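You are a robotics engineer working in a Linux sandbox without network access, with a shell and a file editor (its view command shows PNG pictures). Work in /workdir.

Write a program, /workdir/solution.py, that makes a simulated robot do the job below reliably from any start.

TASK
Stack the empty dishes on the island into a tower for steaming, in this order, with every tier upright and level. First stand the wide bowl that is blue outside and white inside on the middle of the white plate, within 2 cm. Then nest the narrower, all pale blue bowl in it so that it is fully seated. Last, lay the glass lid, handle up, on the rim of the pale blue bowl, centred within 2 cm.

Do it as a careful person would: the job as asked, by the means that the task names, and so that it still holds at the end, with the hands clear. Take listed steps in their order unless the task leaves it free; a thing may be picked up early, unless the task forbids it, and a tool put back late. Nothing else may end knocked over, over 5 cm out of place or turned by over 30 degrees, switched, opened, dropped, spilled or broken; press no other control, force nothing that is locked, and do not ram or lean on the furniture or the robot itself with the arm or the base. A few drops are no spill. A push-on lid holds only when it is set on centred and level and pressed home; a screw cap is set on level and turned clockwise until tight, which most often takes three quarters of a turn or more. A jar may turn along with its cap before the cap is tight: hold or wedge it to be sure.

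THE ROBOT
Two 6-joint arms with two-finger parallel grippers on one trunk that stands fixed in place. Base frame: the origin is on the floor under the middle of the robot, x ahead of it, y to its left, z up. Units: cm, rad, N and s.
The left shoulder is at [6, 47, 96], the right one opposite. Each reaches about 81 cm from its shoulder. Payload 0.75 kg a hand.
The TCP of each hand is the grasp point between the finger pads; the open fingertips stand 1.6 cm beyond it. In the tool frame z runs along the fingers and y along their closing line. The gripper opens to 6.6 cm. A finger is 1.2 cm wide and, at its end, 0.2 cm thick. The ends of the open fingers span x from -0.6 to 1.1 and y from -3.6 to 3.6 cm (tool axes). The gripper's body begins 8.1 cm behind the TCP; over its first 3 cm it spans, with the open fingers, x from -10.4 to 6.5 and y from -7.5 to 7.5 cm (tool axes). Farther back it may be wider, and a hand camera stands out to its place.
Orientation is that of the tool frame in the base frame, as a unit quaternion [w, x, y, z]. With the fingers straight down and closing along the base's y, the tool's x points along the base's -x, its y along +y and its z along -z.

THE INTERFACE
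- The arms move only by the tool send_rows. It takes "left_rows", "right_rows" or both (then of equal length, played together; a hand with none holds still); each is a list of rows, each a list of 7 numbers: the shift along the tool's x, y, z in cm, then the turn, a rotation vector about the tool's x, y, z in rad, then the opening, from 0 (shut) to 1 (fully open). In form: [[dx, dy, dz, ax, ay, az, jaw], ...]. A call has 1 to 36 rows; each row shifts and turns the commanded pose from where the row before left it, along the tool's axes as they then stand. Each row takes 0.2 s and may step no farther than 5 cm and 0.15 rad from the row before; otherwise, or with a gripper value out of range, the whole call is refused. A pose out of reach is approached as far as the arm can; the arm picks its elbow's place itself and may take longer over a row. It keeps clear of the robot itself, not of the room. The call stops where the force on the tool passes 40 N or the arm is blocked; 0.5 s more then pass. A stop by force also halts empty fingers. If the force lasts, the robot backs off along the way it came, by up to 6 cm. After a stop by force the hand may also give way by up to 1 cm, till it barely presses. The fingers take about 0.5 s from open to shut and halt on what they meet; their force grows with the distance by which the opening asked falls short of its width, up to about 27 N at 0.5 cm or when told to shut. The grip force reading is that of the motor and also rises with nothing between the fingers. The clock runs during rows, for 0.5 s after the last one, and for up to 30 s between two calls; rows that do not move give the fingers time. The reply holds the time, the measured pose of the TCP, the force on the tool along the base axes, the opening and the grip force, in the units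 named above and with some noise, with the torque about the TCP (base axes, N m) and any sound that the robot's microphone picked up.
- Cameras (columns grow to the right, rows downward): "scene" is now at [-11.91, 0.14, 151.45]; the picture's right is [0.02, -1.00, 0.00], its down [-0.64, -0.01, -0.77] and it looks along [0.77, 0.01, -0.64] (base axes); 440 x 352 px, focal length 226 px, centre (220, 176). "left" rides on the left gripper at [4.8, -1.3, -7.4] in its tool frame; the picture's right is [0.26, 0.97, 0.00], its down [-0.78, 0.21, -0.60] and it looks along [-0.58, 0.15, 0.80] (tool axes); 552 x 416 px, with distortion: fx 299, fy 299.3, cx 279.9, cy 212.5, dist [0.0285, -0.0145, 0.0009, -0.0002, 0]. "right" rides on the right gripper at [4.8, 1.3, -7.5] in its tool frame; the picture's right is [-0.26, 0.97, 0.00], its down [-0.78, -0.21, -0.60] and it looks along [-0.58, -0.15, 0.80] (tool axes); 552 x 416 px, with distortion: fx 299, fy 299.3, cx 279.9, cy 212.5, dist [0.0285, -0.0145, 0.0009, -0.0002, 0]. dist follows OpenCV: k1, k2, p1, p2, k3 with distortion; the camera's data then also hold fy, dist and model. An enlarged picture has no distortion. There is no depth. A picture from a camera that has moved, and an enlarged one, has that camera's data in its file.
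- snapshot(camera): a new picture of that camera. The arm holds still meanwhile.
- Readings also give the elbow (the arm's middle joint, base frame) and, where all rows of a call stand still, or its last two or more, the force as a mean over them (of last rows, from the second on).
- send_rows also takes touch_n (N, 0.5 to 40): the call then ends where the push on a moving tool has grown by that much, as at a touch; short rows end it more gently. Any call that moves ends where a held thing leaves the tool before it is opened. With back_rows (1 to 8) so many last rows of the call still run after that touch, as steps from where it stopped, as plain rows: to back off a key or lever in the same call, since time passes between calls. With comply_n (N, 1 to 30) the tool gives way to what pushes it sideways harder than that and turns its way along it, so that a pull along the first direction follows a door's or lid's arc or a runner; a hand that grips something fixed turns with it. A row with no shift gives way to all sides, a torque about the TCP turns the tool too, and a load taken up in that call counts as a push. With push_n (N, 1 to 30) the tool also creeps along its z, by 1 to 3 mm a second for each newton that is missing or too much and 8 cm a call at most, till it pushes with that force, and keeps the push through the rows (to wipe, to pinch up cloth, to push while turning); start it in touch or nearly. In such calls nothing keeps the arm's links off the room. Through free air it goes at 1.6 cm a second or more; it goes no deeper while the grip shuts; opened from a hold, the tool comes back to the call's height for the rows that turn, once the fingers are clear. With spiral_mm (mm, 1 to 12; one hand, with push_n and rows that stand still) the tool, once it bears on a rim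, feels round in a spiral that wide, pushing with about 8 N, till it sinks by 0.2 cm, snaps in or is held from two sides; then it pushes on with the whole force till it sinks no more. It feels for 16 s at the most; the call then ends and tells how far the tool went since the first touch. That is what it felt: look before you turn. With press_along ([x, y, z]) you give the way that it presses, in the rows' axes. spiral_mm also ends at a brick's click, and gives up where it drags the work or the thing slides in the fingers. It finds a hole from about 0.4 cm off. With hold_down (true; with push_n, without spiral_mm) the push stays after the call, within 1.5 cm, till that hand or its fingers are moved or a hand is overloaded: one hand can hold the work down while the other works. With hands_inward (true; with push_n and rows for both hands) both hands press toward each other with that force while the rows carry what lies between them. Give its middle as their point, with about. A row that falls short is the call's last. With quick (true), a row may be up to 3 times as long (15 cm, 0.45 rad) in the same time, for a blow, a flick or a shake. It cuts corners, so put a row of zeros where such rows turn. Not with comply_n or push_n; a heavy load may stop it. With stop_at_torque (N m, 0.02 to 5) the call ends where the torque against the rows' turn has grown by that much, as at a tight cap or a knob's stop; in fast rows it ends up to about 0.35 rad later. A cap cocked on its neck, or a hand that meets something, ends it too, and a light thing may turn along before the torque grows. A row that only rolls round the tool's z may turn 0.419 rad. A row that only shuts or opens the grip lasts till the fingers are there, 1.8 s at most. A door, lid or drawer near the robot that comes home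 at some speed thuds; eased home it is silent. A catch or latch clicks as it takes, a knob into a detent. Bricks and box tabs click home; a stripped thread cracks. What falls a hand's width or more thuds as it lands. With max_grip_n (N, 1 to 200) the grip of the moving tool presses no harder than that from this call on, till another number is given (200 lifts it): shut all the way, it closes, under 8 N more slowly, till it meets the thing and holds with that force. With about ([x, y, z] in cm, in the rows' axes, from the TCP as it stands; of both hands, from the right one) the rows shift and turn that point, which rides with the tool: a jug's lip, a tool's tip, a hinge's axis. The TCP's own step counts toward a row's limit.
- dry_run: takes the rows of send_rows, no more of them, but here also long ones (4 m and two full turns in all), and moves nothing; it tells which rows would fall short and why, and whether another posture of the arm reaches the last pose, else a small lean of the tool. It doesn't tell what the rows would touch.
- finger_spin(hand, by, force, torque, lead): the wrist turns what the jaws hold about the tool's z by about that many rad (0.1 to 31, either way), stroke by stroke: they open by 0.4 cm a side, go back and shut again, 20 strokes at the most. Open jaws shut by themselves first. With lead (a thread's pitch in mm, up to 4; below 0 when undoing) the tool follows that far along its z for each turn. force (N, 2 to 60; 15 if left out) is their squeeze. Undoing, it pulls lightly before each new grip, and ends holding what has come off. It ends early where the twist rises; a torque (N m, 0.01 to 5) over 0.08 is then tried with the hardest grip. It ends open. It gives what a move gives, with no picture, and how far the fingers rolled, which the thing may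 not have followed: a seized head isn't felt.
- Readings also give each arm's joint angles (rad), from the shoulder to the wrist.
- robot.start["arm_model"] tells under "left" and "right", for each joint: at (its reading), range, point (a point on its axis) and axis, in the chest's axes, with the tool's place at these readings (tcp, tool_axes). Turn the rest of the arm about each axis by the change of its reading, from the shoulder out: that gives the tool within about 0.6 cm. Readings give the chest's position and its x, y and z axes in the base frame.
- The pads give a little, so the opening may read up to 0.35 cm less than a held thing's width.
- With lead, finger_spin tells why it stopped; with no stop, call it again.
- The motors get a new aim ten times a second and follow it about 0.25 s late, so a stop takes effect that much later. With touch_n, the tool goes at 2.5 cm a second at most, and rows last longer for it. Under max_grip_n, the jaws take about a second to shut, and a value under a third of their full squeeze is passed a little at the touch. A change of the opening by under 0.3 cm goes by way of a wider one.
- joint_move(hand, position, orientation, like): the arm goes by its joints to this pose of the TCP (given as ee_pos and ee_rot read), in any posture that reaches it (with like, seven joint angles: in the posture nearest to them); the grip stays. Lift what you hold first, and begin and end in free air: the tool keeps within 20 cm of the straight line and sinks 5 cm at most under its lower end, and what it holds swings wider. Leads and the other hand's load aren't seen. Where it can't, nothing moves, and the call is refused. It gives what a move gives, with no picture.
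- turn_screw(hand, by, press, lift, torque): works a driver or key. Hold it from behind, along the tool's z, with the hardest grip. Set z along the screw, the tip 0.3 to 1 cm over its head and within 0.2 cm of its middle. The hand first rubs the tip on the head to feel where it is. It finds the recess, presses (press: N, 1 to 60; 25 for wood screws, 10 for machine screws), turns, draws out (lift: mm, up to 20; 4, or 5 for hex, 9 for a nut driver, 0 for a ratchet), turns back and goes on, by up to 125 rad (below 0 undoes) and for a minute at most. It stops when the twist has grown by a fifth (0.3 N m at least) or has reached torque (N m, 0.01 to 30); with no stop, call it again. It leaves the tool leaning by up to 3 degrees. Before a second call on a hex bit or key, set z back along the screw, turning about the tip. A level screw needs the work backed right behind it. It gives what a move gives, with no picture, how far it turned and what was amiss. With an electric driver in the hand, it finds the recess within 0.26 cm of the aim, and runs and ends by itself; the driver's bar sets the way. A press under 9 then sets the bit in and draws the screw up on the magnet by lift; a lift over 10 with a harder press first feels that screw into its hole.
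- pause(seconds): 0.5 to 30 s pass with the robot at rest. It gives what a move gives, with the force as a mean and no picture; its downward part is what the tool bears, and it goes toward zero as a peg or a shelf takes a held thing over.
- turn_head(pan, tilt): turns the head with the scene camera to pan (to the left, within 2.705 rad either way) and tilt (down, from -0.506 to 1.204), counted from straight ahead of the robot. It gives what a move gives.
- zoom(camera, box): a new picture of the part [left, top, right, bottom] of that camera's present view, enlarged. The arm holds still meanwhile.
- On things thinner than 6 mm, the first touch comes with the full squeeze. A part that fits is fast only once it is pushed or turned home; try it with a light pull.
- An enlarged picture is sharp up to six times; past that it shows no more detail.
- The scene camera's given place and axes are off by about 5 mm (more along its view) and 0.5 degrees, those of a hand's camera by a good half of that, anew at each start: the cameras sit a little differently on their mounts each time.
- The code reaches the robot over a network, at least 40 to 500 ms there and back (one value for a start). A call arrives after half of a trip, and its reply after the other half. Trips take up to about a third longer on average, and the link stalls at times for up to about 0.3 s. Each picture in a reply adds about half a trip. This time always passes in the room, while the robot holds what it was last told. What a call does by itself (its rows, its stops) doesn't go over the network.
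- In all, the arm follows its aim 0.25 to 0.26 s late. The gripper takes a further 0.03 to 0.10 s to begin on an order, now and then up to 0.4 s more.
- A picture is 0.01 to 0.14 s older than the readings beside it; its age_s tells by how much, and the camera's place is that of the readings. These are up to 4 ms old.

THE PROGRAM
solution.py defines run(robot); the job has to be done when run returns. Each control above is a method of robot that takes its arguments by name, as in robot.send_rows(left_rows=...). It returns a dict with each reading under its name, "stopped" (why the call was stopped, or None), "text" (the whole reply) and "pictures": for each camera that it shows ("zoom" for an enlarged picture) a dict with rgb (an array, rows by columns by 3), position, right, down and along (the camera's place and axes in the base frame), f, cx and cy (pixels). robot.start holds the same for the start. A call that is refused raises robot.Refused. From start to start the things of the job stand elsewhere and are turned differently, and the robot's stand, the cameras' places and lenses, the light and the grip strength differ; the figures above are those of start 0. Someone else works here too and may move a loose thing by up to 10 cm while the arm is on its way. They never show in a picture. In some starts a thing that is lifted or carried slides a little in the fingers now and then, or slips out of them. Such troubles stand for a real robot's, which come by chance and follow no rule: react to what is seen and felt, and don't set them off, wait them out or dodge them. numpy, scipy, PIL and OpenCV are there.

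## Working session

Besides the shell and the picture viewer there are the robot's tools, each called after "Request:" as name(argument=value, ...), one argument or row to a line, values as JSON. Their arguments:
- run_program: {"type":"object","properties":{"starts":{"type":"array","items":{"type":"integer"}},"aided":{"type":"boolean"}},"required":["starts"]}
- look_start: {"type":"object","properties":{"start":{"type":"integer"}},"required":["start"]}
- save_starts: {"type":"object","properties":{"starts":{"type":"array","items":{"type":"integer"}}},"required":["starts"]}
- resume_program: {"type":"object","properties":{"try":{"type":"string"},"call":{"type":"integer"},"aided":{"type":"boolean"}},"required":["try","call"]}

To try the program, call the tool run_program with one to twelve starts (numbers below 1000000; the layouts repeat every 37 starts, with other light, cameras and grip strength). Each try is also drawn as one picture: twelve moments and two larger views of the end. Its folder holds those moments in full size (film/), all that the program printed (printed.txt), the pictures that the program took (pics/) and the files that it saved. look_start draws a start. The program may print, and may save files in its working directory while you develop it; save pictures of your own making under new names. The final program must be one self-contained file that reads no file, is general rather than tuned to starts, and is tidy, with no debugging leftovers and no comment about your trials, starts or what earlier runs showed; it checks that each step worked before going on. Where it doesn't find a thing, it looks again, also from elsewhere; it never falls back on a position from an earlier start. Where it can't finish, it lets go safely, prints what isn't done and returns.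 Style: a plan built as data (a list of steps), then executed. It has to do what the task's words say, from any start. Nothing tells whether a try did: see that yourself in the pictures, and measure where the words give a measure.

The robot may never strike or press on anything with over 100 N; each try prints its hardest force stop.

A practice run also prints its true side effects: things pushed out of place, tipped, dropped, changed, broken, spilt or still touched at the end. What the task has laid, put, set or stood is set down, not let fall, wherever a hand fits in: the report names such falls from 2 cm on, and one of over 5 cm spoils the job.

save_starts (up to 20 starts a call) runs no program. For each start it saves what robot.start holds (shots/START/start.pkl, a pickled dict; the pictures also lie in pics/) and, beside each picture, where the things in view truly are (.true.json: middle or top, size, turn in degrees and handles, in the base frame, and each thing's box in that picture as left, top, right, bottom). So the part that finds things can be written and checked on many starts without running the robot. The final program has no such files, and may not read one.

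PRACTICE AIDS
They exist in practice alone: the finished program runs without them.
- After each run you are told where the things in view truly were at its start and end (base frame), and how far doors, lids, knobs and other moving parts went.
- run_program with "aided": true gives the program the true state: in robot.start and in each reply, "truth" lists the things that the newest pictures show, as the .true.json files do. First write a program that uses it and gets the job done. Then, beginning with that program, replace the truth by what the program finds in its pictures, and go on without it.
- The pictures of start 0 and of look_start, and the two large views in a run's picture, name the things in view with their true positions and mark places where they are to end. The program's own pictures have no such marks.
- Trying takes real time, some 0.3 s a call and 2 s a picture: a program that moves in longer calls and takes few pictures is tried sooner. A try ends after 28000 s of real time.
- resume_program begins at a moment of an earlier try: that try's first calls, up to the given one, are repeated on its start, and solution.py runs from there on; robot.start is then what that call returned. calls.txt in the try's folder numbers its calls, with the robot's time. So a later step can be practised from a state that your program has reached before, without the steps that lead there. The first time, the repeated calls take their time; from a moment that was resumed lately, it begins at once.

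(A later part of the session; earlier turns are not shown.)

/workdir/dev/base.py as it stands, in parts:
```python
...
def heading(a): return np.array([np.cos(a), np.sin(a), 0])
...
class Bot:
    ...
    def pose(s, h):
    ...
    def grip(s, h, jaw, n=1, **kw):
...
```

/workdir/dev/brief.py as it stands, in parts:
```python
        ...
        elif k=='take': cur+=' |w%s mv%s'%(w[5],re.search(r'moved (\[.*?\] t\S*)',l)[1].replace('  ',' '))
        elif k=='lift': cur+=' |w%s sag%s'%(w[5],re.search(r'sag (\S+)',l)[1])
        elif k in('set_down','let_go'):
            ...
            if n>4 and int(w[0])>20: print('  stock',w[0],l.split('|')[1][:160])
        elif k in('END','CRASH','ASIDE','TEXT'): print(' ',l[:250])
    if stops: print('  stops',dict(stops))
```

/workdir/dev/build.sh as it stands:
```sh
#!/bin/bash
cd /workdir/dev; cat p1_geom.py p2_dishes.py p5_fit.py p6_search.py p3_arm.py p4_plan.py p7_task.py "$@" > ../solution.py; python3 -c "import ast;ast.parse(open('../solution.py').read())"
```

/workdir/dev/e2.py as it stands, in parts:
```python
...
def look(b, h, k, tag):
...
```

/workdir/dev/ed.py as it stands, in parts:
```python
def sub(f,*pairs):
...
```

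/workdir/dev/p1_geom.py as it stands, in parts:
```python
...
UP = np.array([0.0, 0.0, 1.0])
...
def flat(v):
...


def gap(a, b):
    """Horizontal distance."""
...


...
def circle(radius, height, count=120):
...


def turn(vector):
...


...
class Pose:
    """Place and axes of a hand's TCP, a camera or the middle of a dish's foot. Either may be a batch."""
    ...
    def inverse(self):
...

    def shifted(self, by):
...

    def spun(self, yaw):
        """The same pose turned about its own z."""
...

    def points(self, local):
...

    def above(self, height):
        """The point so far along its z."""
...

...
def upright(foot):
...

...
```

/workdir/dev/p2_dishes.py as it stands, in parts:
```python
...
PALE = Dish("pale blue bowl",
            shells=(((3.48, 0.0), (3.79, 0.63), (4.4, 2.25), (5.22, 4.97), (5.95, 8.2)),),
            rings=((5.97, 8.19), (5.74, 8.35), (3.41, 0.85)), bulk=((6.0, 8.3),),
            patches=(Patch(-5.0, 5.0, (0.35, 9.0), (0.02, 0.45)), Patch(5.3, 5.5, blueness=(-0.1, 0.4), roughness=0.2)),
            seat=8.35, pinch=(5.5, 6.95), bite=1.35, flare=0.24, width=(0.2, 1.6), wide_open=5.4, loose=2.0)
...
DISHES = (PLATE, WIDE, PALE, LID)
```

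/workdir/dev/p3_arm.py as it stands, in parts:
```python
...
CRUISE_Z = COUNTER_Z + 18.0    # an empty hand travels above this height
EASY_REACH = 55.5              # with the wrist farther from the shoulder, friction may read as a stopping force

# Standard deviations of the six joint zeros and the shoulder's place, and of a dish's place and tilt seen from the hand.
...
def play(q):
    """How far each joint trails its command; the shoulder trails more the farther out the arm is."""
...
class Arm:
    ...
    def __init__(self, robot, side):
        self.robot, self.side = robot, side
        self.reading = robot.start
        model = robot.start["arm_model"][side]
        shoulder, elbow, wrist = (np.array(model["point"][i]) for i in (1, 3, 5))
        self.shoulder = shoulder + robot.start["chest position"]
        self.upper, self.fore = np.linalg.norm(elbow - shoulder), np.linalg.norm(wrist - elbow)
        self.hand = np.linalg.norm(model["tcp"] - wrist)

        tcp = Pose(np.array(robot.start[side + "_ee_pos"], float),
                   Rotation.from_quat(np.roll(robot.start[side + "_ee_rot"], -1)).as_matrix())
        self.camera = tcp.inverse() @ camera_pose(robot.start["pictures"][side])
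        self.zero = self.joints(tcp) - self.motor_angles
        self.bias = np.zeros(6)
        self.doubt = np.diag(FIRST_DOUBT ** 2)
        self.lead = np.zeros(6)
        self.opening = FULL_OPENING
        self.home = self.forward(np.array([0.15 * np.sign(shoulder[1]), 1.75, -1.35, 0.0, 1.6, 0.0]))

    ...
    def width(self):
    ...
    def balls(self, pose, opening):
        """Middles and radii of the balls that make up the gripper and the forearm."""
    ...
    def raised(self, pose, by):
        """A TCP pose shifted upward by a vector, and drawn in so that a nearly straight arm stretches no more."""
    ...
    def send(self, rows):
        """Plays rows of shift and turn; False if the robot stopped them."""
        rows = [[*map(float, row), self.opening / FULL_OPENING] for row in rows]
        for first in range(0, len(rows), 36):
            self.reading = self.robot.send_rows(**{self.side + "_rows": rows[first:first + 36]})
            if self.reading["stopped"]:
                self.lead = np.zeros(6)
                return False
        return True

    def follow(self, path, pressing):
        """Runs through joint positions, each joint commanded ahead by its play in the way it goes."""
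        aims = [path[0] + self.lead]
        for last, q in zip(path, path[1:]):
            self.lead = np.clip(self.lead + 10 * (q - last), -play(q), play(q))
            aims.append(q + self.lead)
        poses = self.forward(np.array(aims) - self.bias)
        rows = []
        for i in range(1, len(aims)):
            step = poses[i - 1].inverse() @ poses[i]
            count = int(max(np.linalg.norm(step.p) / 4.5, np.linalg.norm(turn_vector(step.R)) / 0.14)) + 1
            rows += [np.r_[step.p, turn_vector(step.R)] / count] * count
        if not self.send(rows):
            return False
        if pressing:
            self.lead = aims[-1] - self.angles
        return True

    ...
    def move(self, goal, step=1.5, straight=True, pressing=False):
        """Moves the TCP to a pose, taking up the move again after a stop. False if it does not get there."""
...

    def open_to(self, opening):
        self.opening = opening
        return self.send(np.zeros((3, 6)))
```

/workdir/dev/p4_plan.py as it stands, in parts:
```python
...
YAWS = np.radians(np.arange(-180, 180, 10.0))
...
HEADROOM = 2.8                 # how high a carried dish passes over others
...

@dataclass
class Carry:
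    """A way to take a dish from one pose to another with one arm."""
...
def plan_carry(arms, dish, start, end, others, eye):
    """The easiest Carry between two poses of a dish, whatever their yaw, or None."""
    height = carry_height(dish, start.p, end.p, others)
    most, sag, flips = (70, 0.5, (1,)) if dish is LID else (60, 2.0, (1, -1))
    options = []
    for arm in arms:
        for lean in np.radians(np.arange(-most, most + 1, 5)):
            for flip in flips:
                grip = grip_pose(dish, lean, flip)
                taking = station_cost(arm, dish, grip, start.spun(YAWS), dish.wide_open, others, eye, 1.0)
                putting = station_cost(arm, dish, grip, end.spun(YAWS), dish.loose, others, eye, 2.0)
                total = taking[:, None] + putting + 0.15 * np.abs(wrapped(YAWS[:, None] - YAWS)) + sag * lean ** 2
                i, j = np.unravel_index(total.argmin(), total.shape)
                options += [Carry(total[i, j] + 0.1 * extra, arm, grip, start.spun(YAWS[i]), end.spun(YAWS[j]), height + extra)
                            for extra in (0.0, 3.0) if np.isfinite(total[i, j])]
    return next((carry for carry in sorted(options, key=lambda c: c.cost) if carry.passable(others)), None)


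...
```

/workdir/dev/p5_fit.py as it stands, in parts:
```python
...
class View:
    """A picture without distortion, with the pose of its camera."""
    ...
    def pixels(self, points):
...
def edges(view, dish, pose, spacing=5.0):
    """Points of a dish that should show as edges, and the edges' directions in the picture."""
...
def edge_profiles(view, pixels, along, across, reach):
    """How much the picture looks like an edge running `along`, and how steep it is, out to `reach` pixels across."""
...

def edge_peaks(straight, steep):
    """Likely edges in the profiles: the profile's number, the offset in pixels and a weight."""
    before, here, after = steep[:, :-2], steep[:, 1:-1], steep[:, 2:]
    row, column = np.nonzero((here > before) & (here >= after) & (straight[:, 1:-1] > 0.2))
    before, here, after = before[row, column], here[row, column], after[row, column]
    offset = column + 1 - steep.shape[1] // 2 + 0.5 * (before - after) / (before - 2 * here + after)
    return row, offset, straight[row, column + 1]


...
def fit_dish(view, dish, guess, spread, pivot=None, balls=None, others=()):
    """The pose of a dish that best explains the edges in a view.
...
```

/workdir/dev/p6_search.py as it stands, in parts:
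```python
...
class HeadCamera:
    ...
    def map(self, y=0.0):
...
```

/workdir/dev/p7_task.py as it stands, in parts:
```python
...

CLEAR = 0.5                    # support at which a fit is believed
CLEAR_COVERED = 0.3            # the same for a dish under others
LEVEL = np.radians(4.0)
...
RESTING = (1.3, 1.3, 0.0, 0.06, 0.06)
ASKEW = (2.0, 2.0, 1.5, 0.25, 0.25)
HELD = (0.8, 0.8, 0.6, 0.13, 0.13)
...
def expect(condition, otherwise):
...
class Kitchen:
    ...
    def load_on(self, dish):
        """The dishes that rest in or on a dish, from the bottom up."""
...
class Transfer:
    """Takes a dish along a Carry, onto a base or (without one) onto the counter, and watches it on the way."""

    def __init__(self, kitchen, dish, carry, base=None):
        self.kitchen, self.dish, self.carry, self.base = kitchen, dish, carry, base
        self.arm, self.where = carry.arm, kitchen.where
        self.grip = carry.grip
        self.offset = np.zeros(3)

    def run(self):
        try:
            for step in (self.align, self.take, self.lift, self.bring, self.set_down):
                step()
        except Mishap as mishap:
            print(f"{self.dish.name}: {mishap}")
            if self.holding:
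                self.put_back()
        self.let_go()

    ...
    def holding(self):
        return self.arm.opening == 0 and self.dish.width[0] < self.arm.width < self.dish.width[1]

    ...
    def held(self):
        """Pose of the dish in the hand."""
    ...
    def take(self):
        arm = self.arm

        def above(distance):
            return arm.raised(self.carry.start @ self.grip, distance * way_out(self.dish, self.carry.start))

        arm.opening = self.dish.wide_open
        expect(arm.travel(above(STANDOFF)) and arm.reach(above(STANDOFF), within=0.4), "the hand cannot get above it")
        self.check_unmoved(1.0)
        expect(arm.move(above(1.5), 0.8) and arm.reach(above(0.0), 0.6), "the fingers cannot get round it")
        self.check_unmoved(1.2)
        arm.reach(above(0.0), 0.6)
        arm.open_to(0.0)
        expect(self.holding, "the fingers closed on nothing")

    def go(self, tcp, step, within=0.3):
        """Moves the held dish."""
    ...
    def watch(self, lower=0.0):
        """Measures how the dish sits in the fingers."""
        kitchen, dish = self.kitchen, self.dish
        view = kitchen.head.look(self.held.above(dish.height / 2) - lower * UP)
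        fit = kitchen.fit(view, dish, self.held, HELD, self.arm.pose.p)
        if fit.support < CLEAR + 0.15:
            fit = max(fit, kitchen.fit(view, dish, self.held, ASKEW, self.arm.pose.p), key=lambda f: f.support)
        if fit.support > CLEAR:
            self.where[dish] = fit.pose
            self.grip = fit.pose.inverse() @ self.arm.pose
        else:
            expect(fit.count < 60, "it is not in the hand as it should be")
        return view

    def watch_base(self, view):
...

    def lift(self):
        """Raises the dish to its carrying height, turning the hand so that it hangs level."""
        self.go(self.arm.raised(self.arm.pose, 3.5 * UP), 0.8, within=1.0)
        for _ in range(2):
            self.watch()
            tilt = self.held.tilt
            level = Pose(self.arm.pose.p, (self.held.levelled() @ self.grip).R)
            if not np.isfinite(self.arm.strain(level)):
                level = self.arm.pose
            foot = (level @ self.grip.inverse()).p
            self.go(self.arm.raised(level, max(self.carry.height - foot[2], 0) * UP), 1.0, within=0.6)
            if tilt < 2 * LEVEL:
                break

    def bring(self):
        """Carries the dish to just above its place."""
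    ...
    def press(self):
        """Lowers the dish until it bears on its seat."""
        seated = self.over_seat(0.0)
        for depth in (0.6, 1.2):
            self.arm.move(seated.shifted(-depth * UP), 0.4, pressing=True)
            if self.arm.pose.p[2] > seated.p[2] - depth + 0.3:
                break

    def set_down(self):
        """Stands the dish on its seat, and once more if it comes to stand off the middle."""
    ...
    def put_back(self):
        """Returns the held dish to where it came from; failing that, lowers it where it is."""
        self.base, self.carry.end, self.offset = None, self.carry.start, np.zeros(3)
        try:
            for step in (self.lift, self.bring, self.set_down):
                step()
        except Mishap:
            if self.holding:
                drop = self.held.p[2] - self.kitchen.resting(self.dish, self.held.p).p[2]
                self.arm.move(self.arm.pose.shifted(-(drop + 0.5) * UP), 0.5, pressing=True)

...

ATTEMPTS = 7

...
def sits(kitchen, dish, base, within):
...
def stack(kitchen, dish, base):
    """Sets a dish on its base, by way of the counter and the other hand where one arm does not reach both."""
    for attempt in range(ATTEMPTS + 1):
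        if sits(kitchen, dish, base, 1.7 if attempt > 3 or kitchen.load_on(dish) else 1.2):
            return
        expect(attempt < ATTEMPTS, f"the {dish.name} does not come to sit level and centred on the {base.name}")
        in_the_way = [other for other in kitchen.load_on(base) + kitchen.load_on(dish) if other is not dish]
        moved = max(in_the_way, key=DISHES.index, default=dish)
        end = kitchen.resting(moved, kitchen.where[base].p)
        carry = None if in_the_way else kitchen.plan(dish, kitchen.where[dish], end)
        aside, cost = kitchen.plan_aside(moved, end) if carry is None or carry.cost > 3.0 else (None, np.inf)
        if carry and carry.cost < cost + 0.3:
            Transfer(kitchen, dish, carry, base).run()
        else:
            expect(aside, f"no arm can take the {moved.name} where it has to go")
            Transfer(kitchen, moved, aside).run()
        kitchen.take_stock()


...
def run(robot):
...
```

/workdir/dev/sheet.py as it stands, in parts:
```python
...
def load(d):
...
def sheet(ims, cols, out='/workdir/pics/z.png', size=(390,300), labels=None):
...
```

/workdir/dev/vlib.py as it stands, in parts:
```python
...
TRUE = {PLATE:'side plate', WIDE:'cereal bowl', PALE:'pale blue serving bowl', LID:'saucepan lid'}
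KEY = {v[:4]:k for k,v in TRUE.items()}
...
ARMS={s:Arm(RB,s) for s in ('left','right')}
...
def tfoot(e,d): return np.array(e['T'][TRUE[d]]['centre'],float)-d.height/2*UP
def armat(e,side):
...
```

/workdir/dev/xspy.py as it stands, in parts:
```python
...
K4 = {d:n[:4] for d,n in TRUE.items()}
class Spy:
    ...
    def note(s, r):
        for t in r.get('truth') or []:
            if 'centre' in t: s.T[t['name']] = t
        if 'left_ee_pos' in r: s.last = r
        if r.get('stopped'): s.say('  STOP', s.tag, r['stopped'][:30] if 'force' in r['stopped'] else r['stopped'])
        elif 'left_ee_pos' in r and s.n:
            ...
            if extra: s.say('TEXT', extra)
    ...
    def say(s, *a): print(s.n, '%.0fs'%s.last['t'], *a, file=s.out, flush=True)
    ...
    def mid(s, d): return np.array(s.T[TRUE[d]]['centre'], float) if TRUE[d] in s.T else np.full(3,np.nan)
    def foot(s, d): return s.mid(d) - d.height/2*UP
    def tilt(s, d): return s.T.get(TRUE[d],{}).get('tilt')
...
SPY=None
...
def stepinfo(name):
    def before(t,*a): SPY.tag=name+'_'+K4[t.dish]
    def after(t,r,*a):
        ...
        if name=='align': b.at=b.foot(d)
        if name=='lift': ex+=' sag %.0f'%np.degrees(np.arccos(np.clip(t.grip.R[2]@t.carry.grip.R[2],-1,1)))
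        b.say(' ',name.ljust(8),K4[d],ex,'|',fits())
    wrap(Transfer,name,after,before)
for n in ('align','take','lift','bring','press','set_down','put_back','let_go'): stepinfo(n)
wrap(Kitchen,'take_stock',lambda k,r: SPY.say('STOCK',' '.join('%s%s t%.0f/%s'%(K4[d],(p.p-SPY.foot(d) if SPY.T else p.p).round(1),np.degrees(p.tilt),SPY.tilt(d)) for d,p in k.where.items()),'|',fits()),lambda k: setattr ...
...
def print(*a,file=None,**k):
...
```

View /workdir/pics/z.png

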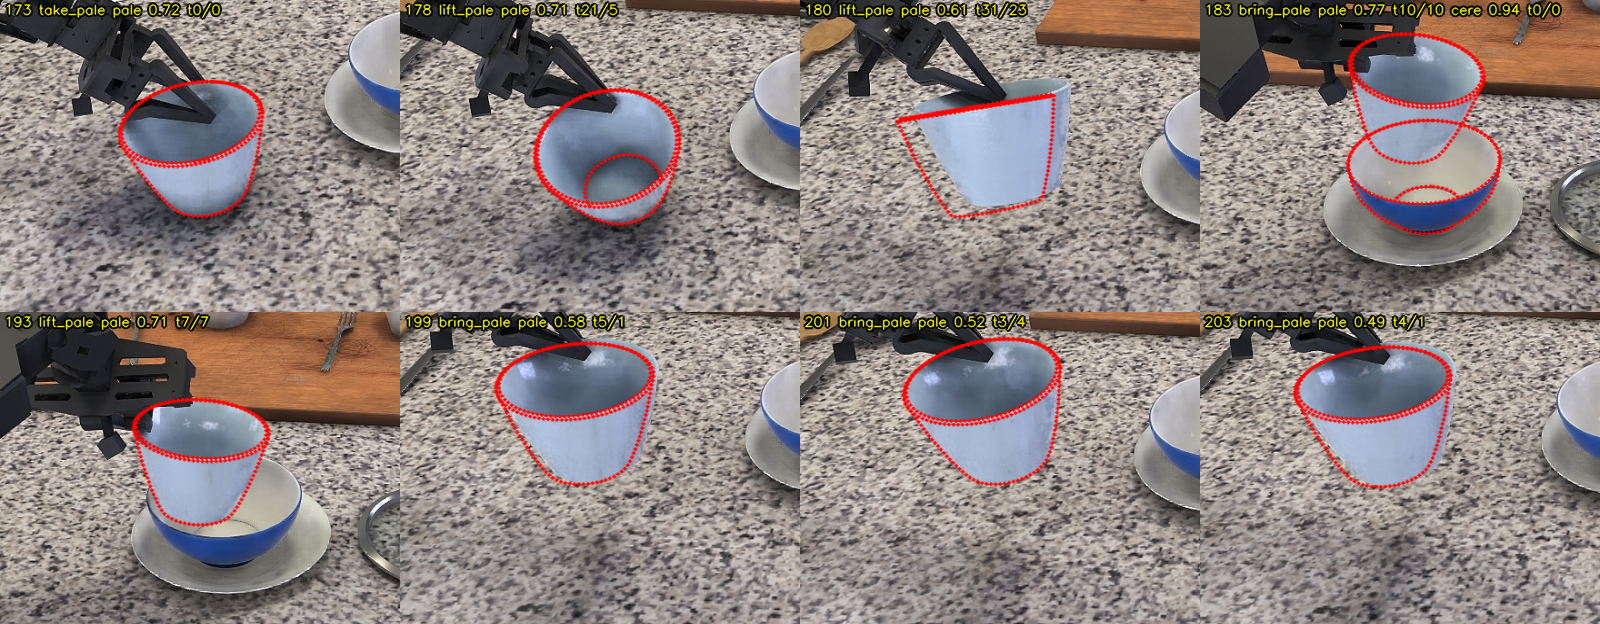

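```bash
cd /workdir/dev; cat > t_fit.py <<'E'
from vlib import *
L=load('../runs/018_start38')
for e in L:
    if e['n'] in (178,180,199,201,203):
        k,p,R,sup,cnt,eye,axes=e['fits'][0]; v=View(e['pic'],Pose(eye,axes.T)); print(e['n'],'age',e['pic'].get('age_s'),[round(f[3],2) for f in e['fits']], {a:b for a,b in e['T'][TRUE[PALE]].items() if a not in('box','name','size')})
        a=armat(e,'left'); balls=a.balls(a.pose.shifted([0,0,0]),0.5)
        g=upright(tfoot(e,PALE)+[-0.3,1.1,0])
        for sp in ((.3,.3,.3,.05,.05),HELD,ASKEW):
            t0=time.time(); f=fit_dish(v,PALE,g,sp,g.above(4.15),balls); print('   ',sp,'%.2f/%d'%(f.support,f.count),f.pose.above(4.15)-g.above(4.15),'t%.0f'%np.degrees(f.pose.tilt),'%.2fs'%(time.time()-t0))
E
python3 t_fit.py
```

```text
178 age 0.047 [0.29, 0.71] {'centre': [53.5, 27.1, 98.7], 'yaw': -74.0, 'tilt': 5, 'foot_top_z': [93.8, 103.6]}
    (0.3, 0.3, 0.3, 0.05, 0.05) 0.23/243 [-0.03  0.45 -0.05] t1 0.06s
    (0.8, 0.8, 0.6, 0.13, 0.13) 0.67/296 [ 0.77  0.59 -1.09] t21 0.07s
    (2.0, 2.0, 1.5, 0.25, 0.25) 0.65/293 [ 0.93  0.65 -1.23] t21 0.12s
180 age 0.053 [0.45, 0.61] {'centre': [50.4, 26.8, 107.0], 'yaw': -72.0, 'tilt': 23, 'foot_top_z': [100.6, 113.4]}
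    (0.3, 0.3, 0.3, 0.05, 0.05) 0.14/256 [0.3  0.22 0.49] t1 0.04s
    (0.8, 0.8, 0.6, 0.13, 0.13) 0.53/234 [0.11 0.05 0.14] t22 0.05s
    (2.0, 2.0, 1.5, 0.25, 0.25) 0.51/234 [0.14 0.09 0.11] t22 0.08s
199 age 0.034 [0.53, 0.58] {'centre': [51.3, 29.0, 105.6], 'yaw': -74.0, 'tilt': 1, 'foot_top_z': [101.3, 109.9]}
    (0.3, 0.3, 0.3, 0.05, 0.05) 0.49/259 [0.   0.02 0.18] t2 0.05s
    (0.8, 0.8, 0.6, 0.13, 0.13) 0.49/263 [ 0.11  0.7  -0.29] t5 0.06s
    (2.0, 2.0, 1.5, 0.25, 0.25) 0.53/255 [ 0.95  1.06 -0.82] t5 0.08s
201 age 0.044 [0.52, 0.51] {'centre': [52.4, 27.7, 106.6], 'yaw': -74.0, 'tilt': 4, 'foot_top_z': [101.9, 111.2]}
    (0.3, 0.3, 0.3, 0.05, 0.05) 0.53/260 [-0.04  0.    0.21] t3 0.05s
    (0.8, 0.8, 0.6, 0.13, 0.13) 0.52/260 [-0.21 -0.08  0.32] t3 0.05s
    (2.0, 2.0, 1.5, 0.25, 0.25) 0.55/260 [-0.27 -0.11  0.36] t3 0.08s
203 age 0.027 [0.47, 0.49] {'centre': [51.6, 28.9, 105.2], 'yaw': -75.0, 'tilt': 1, 'foot_top_z': [100.9, 109.6]}
    (0.3, 0.3, 0.3, 0.05, 0.05) 0.41/258 [0.09 0.08 0.17] t1 0.05s
    (0.8, 0.8, 0.6, 0.13, 0.13) 0.44/262 [ 0.02  0.63 -0.14] t4 0.05s
    (2.0, 2.0, 1.5, 0.25, 0.25) 0.46/259 [ 1.05  1.09 -0.8 ] t4 0.08s
```

```bash
cd /workdir/dev; cat > t_fit2.py <<'E'
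from vlib import *
L=load('../runs/018_start38')
ims=[]
for e in L:
    if e['n'] in (199,203):
        k,p,R,sup,cnt,eye,axes=e['fits'][0]; v=View(e['pic'],Pose(eye,axes.T))
        g=upright(tfoot(e,PALE)+[-0.3,1.1,0]); f=fit_dish(v,PALE,g,(.3,.3,.3,.05,.05),g.above(4.15))
        P,al=edges(v,PALE,f.pose); px=v.pixels(P); ac=al[:,::-1]*[1,-1]
        st,sp=edge_profiles(v,px,al,ac,2); w=st.max(1)
        im=cv2.resize(v.rgb.astype(np.uint8),None,fx=3,fy=3,interpolation=cv2.INTER_CUBIC); raw=im.copy()
        for u,ww in zip(px,w): cv2.circle(im,tuple(int(x) for x in (u+.5)*3),3,(0,255,0) if ww>.4 else (255,255,0) if ww>.2 else (255,0,0),-1)
        c=(px.mean(0)*3).astype(int); ims+=[i[max(c[1]-330,0):max(c[1]-330,0)+720,c[0]-360:c[0]+360] for i in (raw,im)]
sheet(ims[:2],2,size=(720,720))
E
python3 t_fit2.py
```

```text
(no output)
```

View /workdir/pics/z.png

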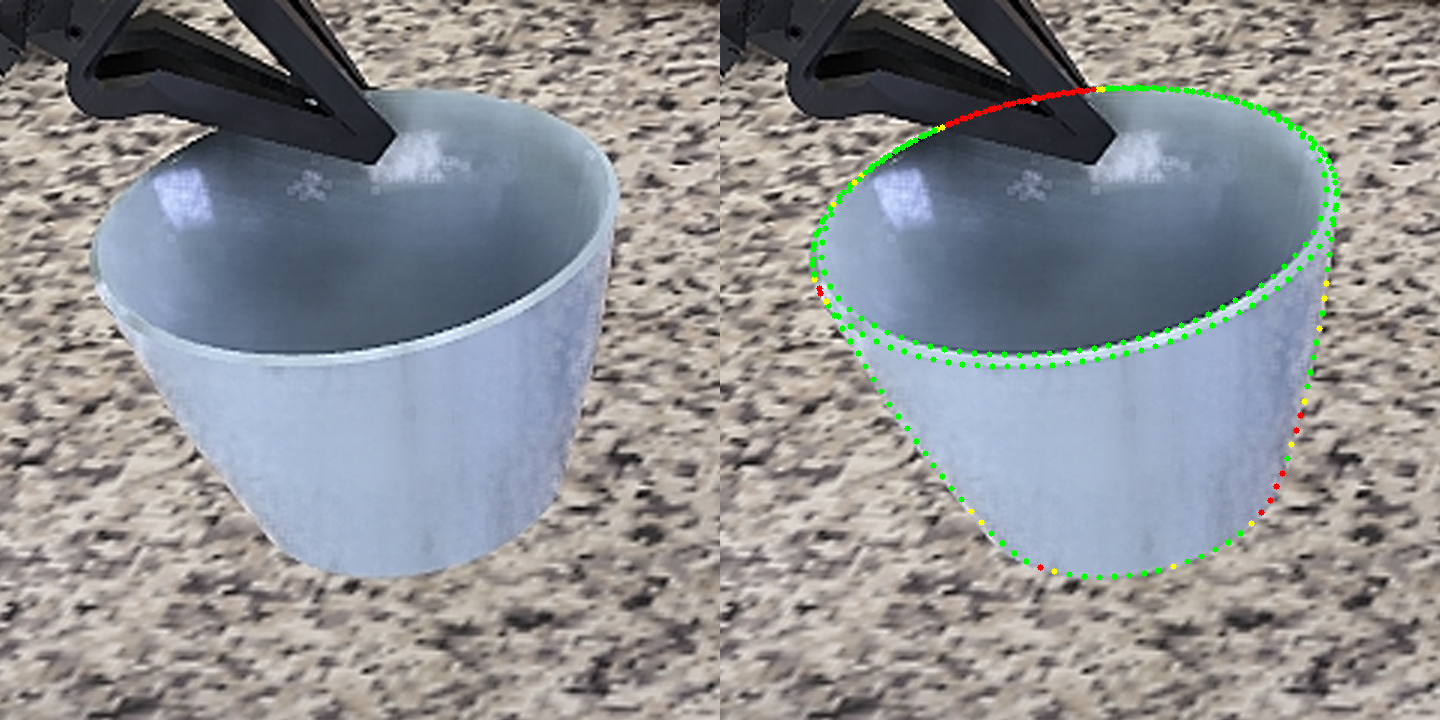

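```bash
cd /workdir/dev; cat > bench.py <<'E'
import vlib
from vlib import *
def cases(globs,every=1):
    out=[]
    for d in sorted(sum([glob.glob('../runs/'+g) for g in globs],[])):
        L=load(d); offs=[]
        for e in L:
            for k,p,R,sup,cnt,eye,axes in e.get('fits',[]):
                if e['tag']=='stock' and e['n']>14 and sup>.75 and TRUE[KEY[k]] in e['T'] and gap(p,tfoot(e,KEY[k]))<3: offs.append(flat(p-tfoot(e,KEY[k])))
        off=np.median(offs,0)
        for e in L[::every]:
            if not e.get('fits') or e['n']<15 or e['pic']['position'][2]<140: continue
            k,p,R,sup,cnt,eye,axes=e['fits'][0]; dish=KEY[k]
            if TRUE[dish] not in e['T'] or e['T'][TRUE[dish]]['tilt']>3: continue
            ref=upright(tfoot(e,dish)+off)
            if gap(ref.p,p)>2.5: continue
            m,r=map(np.concatenate,zip(*(armat(e,s).balls(armat(e,s).pose,armat(e,s).width) for s in ARMS)))
            oth=[(o,upright(tfoot(e,o)+off)) for o in DISHES if o is not dish and TRUE[o] in e['T']]
            out.append(dict(run=e['run'],n=e['n'],k=k,tag=e['tag'],pic=e['pic'],cam=Pose(eye,axes.T),ref=ref,balls=(m,r),oth=oth))
    return out
def bench(C,label):
    rng=np.random.default_rng(1); res={}; t0=time.time()
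    for c in C:
        dish=KEY[c['k']]; v=View(c['pic'],c['cam']); ref=c['ref']; h=dish.height/2
        R=turn([*rng.normal(0,.1,2),0]); g=Pose(ref.above(h)+rng.normal(0,.7,3)-h*R[:,2],R)
        def fit(g,sp):
            f=vlib.fit_dish(v,dish,g,sp,g.above(h),c['balls'],c['oth'])
            return max(f,vlib.fit_dish(v,dish,f.pose,sp,f.pose.above(h),c['balls'],c['oth']),key=lambda f:f.support)
        f=max(fit(g,HELD),fit(g,ASKEW),key=lambda f:f.support)
        nul=fit(ref.shifted(9*heading(rng.uniform(0,6.3))),RESTING)
        res.setdefault(c['k'],[]).append((f.support,np.linalg.norm(f.pose.above(h)-ref.above(h)),np.degrees(f.pose.tilt),nul.support if gap(nul.pose.p,ref.p)>3 and nul.count>60 else 0,(f.pose.above(h)-ref.above(h))[2]))
    print(label,'%.0fs'%(time.time()-t0))
    for k,v in sorted(res.items()):
        v=np.array(v); print('  ',k,len(v),'sup',np.percentile(v[:,0],[0,5,50]),'err',np.percentile(v[:,1],[50,90,100]),'>0.9:',(v[:,1]>.9).sum(),'tilt',np.percentile(v[:,2],[50,90,100]).round(0),'dz %.2f'%np.median(v[:,4]),'null',np.percentile(v[:,3],[50,90,100]))
if __name__=='__main__':
    C=cases(['018_start38','018_start26','018_start11','017_start21','016_start2'],1); C=[c for i,c in enumerate(C) if c['k'] in('pale','sauc') or i%3==0]
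    bench(C,'old')
    old=vlib.edge_peaks
    for pw in (1.0,2.0):
        vlib.edge_peaks=lambda st,sp: old(st,sp*np.maximum(st,0)**pw)
        bench(C,'product %g'%pw)
E
python3 bench.py
```

```text
old 108s
   cere 27 sup [0.82 0.88 0.95] err [0.31 1.24 1.41] >0.9: 6 tilt [1. 1. 2.] dz -0.24 null [0.14 0.21 0.32]
   pale 70 sup [0.47 0.53 0.78] err [0.27 0.61 5.03] >0.9: 6 tilt [ 1.  3. 15.] dz 0.05 null [0.2  0.29 0.4 ]
   sauc 92 sup [0.58 0.61 0.71] err [0.43 0.75 1.61] >0.9: 6 tilt [1. 2. 3.] dz -0.32 null [0.14 0.22 0.37]
   side 8 sup [0.86 0.87 0.98] err [0.19 0.31 0.31] >0.9: 0 tilt [1. 1. 1.] dz -0.02 null [0.12 0.18 0.21]
product 1 117s
   cere 27 sup [0.84 0.89 0.95] err [0.46 1.42 1.93] >0.9: 7 tilt [1. 1. 2.] dz -0.33 null [0.17 0.24 0.33]
   pale 70 sup [0.5  0.75 0.89] err [0.19 0.47 2.95] >0.9: 2 tilt [ 1.  2. 12.] dz -0.06 null [0.23 0.32 0.47]
   sauc 92 sup [0.63 0.68 0.79] err [0.42 0.71 1.41] >0.9: 7 tilt [1. 2. 3.] dz -0.31 null [0.18 0.27 0.4 ]
   side 8 sup [0.86 0.89 0.98] err [0.21 0.45 0.46] >0.9: 0 tilt [1. 1. 1.] dz -0.11 null [0.17 0.21 0.23]
product 2 118s
   cere 27 sup [0.84 0.91 0.95] err [0.53 1.48 1.86] >0.9: 7 tilt [1. 1. 2.] dz -0.39 null [0.17 0.25 0.34]
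   pale 70 sup [0.   0.74 0.89] err [0.27 0.7  4.15] >0.9: 3 tilt [ 1.  2. 18.] dz -0.11 null [0.24 0.33 0.43]
   sauc 92 sup [0.63 0.69 0.79] err [0.43 0.81 1.86] >0.9: 6 tilt [1. 2. 3.] dz -0.33 null [0.17 0.27 0.4 ]
   side 8 sup [0.88 0.91 0.98] err [0.24 0.44 0.47] >0.9: 0 tilt [1. 1. 1.] dz -0.16 null [0.2  0.23 0.23]
```

```bash
cd /workdir/dev; cat > bench2.py <<'E'
from bench import *
C=cases(['018_start38','018_start26','018_start11','017_start21','016_start2'],1)
C=[c for i,c in enumerate(C) if (c['k'] in('pale','cere') or i%2==0) and c['k']!='side' and not any(DISHES.index(o)>DISHES.index(KEY[c['k']]) and gap(p.p,c['ref'].p)<5 for o,p in c['oth'])]
old=vlib.edge_peaks
def fill(st,sp):
    r,o,w=old(st,sp); r2,o2,w2=old(st,sp*np.maximum(st,0))
    has=np.zeros(sp.shape,bool); half=sp.shape[1]//2
    has[r[w>.4],np.round(o[w>.4]).astype(int)+half]=True
    has=cv2.dilate(has.astype(np.uint8),np.ones((1,3)))>0
    keep=~has[r2,np.round(o2).astype(int)+half]
    r,o,w=np.r_[r,r2[keep]],np.r_[o,o2[keep]],np.r_[w,w2[keep]]; i=np.argsort(r,kind='stable'); return r[i],o[i],w[i]
which=sys.argv[1]
if which=='a':
    bench(C,'old'); vlib.edge_peaks=fill; bench(C,'fill')
else:
    for pw in (0.5,1.0):
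        vlib.edge_peaks=lambda st,sp: old(st,sp*np.maximum(st,0)**pw)
        bench(C,'product %g'%pw)
E
export OMP_NUM_THREADS=1 OPENBLAS_NUM_THREADS=1; python3 bench2.py a > /tmp/a.txt & python3 bench2.py b > /tmp/b.txt; wait; cat /tmp/a.txt /tmp/b.txt
```

```text
old 105s
   cere 62 sup [0.8  0.87 0.93] err [0.39 0.67 1.12] >0.9: 3 tilt [1. 1. 2.] dz -0.26 null [0.15 0.28 0.41]
   pale 65 sup [0.47 0.59 0.79] err [0.25 0.62 4.36] >0.9: 5 tilt [ 1.  2. 45.] dz 0.05 null [0.17 0.25 0.32]
   sauc 52 sup [0.33 0.61 0.72] err [0.4  0.81 1.66] >0.9: 4 tilt [ 1.  2. 17.] dz -0.29 null [0.14 0.2  0.29]
fill 123s
   cere 62 sup [0.83 0.89 0.94] err [0.4  0.72 1.31] >0.9: 2 tilt [1. 1. 2.] dz -0.27 null [0.18 0.29 0.41]
   pale 65 sup [0.71 0.78 0.89] err [0.21 0.4  1.08] >0.9: 2 tilt [1. 1. 8.] dz 0.03 null [0.21 0.3  0.39]
   sauc 52 sup [0.67 0.68 0.79] err [0.4  0.85 1.59] >0.9: 5 tilt [1. 2. 3.] dz -0.28 null [0.17 0.24 0.45]
product 0.5 109s
   cere 62 sup [0.8  0.88 0.94] err [0.42 0.87 1.44] >0.9: 5 tilt [1. 1. 2.] dz -0.35 null [0.17 0.29 0.41]
   pale 65 sup [0.63 0.75 0.88] err [0.19 0.38 3.28] >0.9: 2 tilt [1. 2. 7.] dz 0.02 null [0.19 0.32 0.42]
   sauc 52 sup [0.65 0.67 0.77] err [0.41 0.82 1.63] >0.9: 5 tilt [1. 2. 3.] dz -0.31 null [0.17 0.25 0.36]
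product 1 111s
   cere 62 sup [0.83 0.89 0.94] err [0.5  0.88 1.52] >0.9: 6 tilt [1. 1. 2.] dz -0.38 null [0.18 0.31 0.42]
   pale 65 sup [0.71 0.78 0.9 ] err [0.21 0.42 4.32] >0.9: 1 tilt [1. 2. 7.] dz -0.05 null [0.2  0.28 0.42]
   sauc 52 sup [0.67 0.68 0.79] err [0.38 0.78 1.4 ] >0.9: 4 tilt [1. 2. 3.] dz -0.31 null [0.18 0.24 0.38]
```

```bash
cd /workdir/dev; python3 - <<'E'
from ed import sub
s=open('p5_fit.py').read()
a=s.index('def edge_peaks'); b=s.index('@dataclass\nclass Fit')
s=s[:a]+'''def summits(profiles):
    """Where the profiles have a maximum, and its exact offset from their middle."""
    before, here, after = profiles[:, :-2], profiles[:, 1:-1], profiles[:, 2:]
    offset = np.arange(here.shape[1]) - here.shape[1] // 2 + 0.5 * (before - after) / np.minimum(before - 2 * here + after, -1e-6)
    return (here > before) & (here >= after), offset


def edge_peaks(straight, steep):
    """Likely edges in the profiles: the profile's number, the offset in pixels and a weight.

    A border between smooth glaze and speckled stone of like colour is faint: it is straight without being the steepest.
    """
    weight = straight[:, 1:-1]
    sharp, sharp_at = summits(steep)
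    faint, faint_at = summits(steep * np.maximum(straight, 0))
    faint &= cv2.dilate((sharp & (weight > 0.4)).astype(np.uint8), np.ones((1, 3))) == 0
    peaks = np.nonzero((sharp | faint) & (weight > 0.2))
    return peaks[0], np.where(sharp, sharp_at, faint_at)[peaks], weight[peaks]


'''+s[b:]
open('p5_fit.py','w').write(s)

sub('p3_arm.py',
("EASY_REACH = 55.5              # with the wrist farther from the shoulder, friction may read as a stopping force\n",
 "EASY_REACH = 55.5              # with the wrist farther from the shoulder, friction may read as a stopping force\n"
 "EASY_BEND = 0.82               # the elbow's bend at that reach\n"),
("        self.lead = np.zeros(6)\n        self.opening","        self.lead = np.zeros(6)\n        self.sticky = False\n        self.opening"),
('''            if self.reading["stopped"]:
                self.lead = np.zeros(6)
                return False
        return True
''','''            if self.reading["stopped"]:
                self.lead = np.zeros(6)
                self.sticky |= "force" in self.reading["stopped"]
                return False
        return True

    def in_turn(self, last, q):
        """Aims that turn shoulder and elbow in turn, the rising one first, and ease off so that their friction never adds up."""
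        self.lead[1:3] = 0.0
        count = int(np.abs(q - last)[1:3].max() / 0.035) + 1
        aims = []
        for start in np.linspace(last, q, count, endpoint=False):
            step = (q - last) / count
            aim = start + self.lead + step * [1, 0, 0, 1, 1, 1]
            aims.append(aim)
            for joint in 1 + np.argsort(-step[1:3]):
                way = step * np.eye(6)[joint]
                push = np.sign(way) * play(q)
                aims += [aim + way / 2 + push, aim + way + push, aim + way + push, aim + way]
                aim = aim + way
        return aims
'''),
("            aims.append(q + self.lead)\n","            aims += self.in_turn(last, q) if self.sticky and self.opening == 0 and -q[2] < EASY_BEND else [q + self.lead]\n"),
)
sub('p4_plan.py',
("Carry(total[i, j] + 0.1 * extra, arm, grip, start.spun(YAWS[i]), end.spun(YAWS[j]), height + extra)\n                            for extra",
 "Carry(total[i, j] + 0.05 * (height + extra - lowest), arm, grip, start.spun(YAWS[i]),\n                                  end.spun(YAWS[j]), height + extra) for extra"),
("    most, sag, flips","    lowest = max(start.p[2], end.p[2]) + HEADROOM\n    most, sag, flips"))
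sub('p7_task.py',
("CLEAR = 0.5   ","CLEAR = 0.55  "),("CLEAR_COVERED = 0.3 ","CLEAR_COVERED = 0.42"),
("        return self.arm.opening == 0 and self.dish.width[0] < self.arm.width < self.dish.width[1]","        return self.arm.opening == 0 and self.arm.width > 0.1"),
('''        expect(self.holding, "the fingers closed on nothing")''','''        expect(self.dish.width[0] < arm.width < self.dish.width[1], "the fingers have no proper hold of it")'''),
('''        """Measures how the dish sits in the fingers."""
        kitchen, dish = self.kitchen, self.dish
        view = kitchen.head.look(self.held.above(dish.height / 2) - lower * UP)
        fit = kitchen.fit(view, dish, self.held, HELD, self.arm.pose.p)
        if fit.support < CLEAR + 0.15:
            fit = max(fit, kitchen.fit(view, dish, self.held, ASKEW, self.arm.pose.p), key=lambda f: f.support)
        if fit.support > CLEAR:
            self.where[dish] = fit.pose
            self.grip = fit.pose.inverse() @ self.arm.pose
        else:
            expect(fit.count < 60, "it is not in the hand as it should be")
        return view
''','''        """Measures how the dish sits in the fingers, and again while that keeps changing."""
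        kitchen, dish = self.kitchen, self.dish
        for _ in range(4):
            guess = self.held
            view = kitchen.head.look(guess.above(dish.height / 2) - lower * UP)
            fit = kitchen.fit(view, dish, guess, HELD, self.arm.pose.p)
            if fit.support < CLEAR + 0.2:
                fit = max(fit, kitchen.fit(view, dish, guess, ASKEW, self.arm.pose.p), key=lambda f: f.support)
            if fit.support > CLEAR:
                self.where[dish] = fit.pose
                self.grip = fit.pose.inverse() @ self.arm.pose
                if np.linalg.norm(fit.pose.p - guess.p) < 1.0:
                    break
            elif fit.count < 60:
                break
            self.arm.rest()
        expect(fit.support > CLEAR or fit.count < 60, "it is not in the hand as it should be")
        return view
'''),
('''    def lift(self):
        """Raises the dish to its carrying height, turning the hand so that it hangs level."""
        self.go(self.arm.raised(self.arm.pose, 3.5 * UP), 0.8, within=1.0)
        for _ in range(2):
            self.watch()
            tilt''','''    def try_hold(self):
        """Lifts the dish a little, and checks that it has not slid toward the fingertips."""
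        self.go(self.arm.raised(self.arm.pose, 3.5 * UP), 0.8, within=1.0)
        self.watch()
        slid = self.grip.above(1.0)[2] - self.carry.grip.above(1.0)[2]
        expect(slid < 1.0 or not self.fussy, "it has slid in the fingers")

    def lift(self):
        """Raises the dish to its carrying height, turning the hand so that it hangs level."""
        for _ in range(2):
            tilt'''),
('''            if tilt < 2 * LEVEL:
                break
''','''            if tilt < 2 * LEVEL:
                break
            self.watch()
'''),
("self.take, self.lift, self.bring","self.take, self.try_hold, self.lift, self.bring"),
("carry, base=None):\n        self.kitchen, self.dish, self.carry, self.base = kitchen, dish, carry, base",
 "carry, base, fussy):\n        self.kitchen, self.dish, self.carry, self.base, self.fussy = kitchen, dish, carry, base, fussy"),
("Transfer(kitchen, dish, carry, base).run()","Transfer(kitchen, dish, carry, base, fussy).run()"),
("Transfer(kitchen, moved, aside).run()","Transfer(kitchen, moved, aside, None, fussy).run()"),
("        if sits(kitchen, dish, base, 1.7 if attempt > 3 or kitchen.load_on(dish) else 1.2):",
 "        fussy = attempt < ATTEMPTS - 3\n        if sits(kitchen, dish, base, 1.2 if fussy and not kitchen.load_on(dish) else 1.7):"),
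("ATTEMPTS = 7","ATTEMPTS = 9"),
('''        for depth in (0.6, 1.2):
            self.arm.move(seated.shifted(-depth * UP), 0.4, pressing=True)
            if self.arm.pose.p[2] > seated.p[2] - depth + 0.3:
                break
''','''        for depth in (0.3, 0.9, 1.5, 2.1):
            height = self.arm.pose.p[2]
            self.arm.move(seated.shifted(-depth * UP), 0.4, pressing=True)
            if depth > 0.3 and height - self.arm.pose.p[2] < 0.25 or self.arm.pose.p[2] < seated.p[2] - 0.9:
                break
'''),
('''            for step in (self.lift, self.bring, self.set_down):
                step()
        except Mishap:''','''            if gap(self.held.p, self.seat) > 3.0:
                self.lift()
                self.bring()
            self.set_down()
        except Mishap:'''),
)
sub('p3_arm.py',('''    def open_to(self, opening):
        self.opening = opening
        return self.send(np.zeros((3, 6)))''','''    def rest(self):
        self.send(np.zeros((3, 6)))

    def open_to(self, opening):
        self.opening = opening
        self.rest()'''))
sub('xspy.py',
("        if r.get('stopped'): s.say(","""        t=getattr(s,'tr',None)
        if t and 'left_ee_pos' in r and s.T and t.arm.opening==0 and s.tag[:4] not in('take','let_','alig'):
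            old=t.arm.reading; t.arm.reading=r; rel=t.arm.pose.inverse().points(s.mid(t.dish)[None])[0]; w=t.arm.width; t.arm.reading=old
            if s.rel is not None and np.linalg.norm(rel-s.rel)>0.7 and s.tag[:5]!='press': s.say('  SLID',s.tag,(rel-s.rel).round(1),'h %.1f'%(s.foot(t.dish)[2]-91.4),'t',s.tilt(t.dish),'w',w,'since %.1fs'%(r['t']-s.t0))
            s.rel=rel
        else: s.rel=None; s.t0=s.last['t']
        if r.get('stopped'): s.say("""),
("    def before(t,*a): SPY.tag=name+'_'+K4[t.dish]","    def before(t,*a): SPY.tag=name+'_'+K4[t.dish]; SPY.tr=t"),
("('align','take','lift',","('align','take','try_hold','lift',"),
("        if name=='lift': ex+=","        if name in('lift','try_hold'): ex+=' slid %.1f'%(t.grip.above(1.0)[2]-t.carry.grip.above(1.0)[2])\n        if name=='lift': ex+="),
)
sub('brief.py',("('END','CRASH','ASIDE','TEXT')","('CRASH','TEXT','SLID')"),
("        elif k=='lift':","        elif k=='try_hold': cur+=' |slid%s'%re.search(r'slid (\\S+)',l)[1]\n        elif k=='END':\n            P=[[float(x) for x in m.split()] for m in re.findall(r'\\[(.*?)\\]',l)]; import math\n            if P[0][0]==P[0][0]: print('  END',w[0],w[1],'off',[round(math.dist(P[i][:2],P[i-1][:2]),1) for i in (1,2,3)],'z',[p[2] for p in P[1:]],re.findall(r'\\]t(\\S+)',l))\n        elif k=='lift':"))
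E
./build.sh xspy.py; sed -n '/def aim/,/def put_back/p' p7_task.py | head -5; python3 t_plan.py | head -3
```

```text
    def aim(self, pose):
        """TCP pose that brings the dish to a pose, or to one as near to it in yaw and tilt as the arm reaches."""
        yaws = np.linspace(-0.7, 0.7, 15)
        tilt = self.held.R @ self.held.levelled().R.T
        for share in (0.0, 0.35, 0.7, 1.0):
0 NONE | l 4.0 lean-55 b1.45>0.64 h102 L24 | NONE 0.6
1 l 2.5 lean-50 b0.64>0.71 h97 L22 | l 3.2 lean-45 b1.67>0.66 h102 L24 | NONE 0.6
2 l 0.9 lean-20 b0.69>0.88 h96 L20 | l 1.0 lean -5 b1.53>0.69 h102 L24 | r 1.3 lean-50 b1.17>0.66 h104 L24 0.6
```

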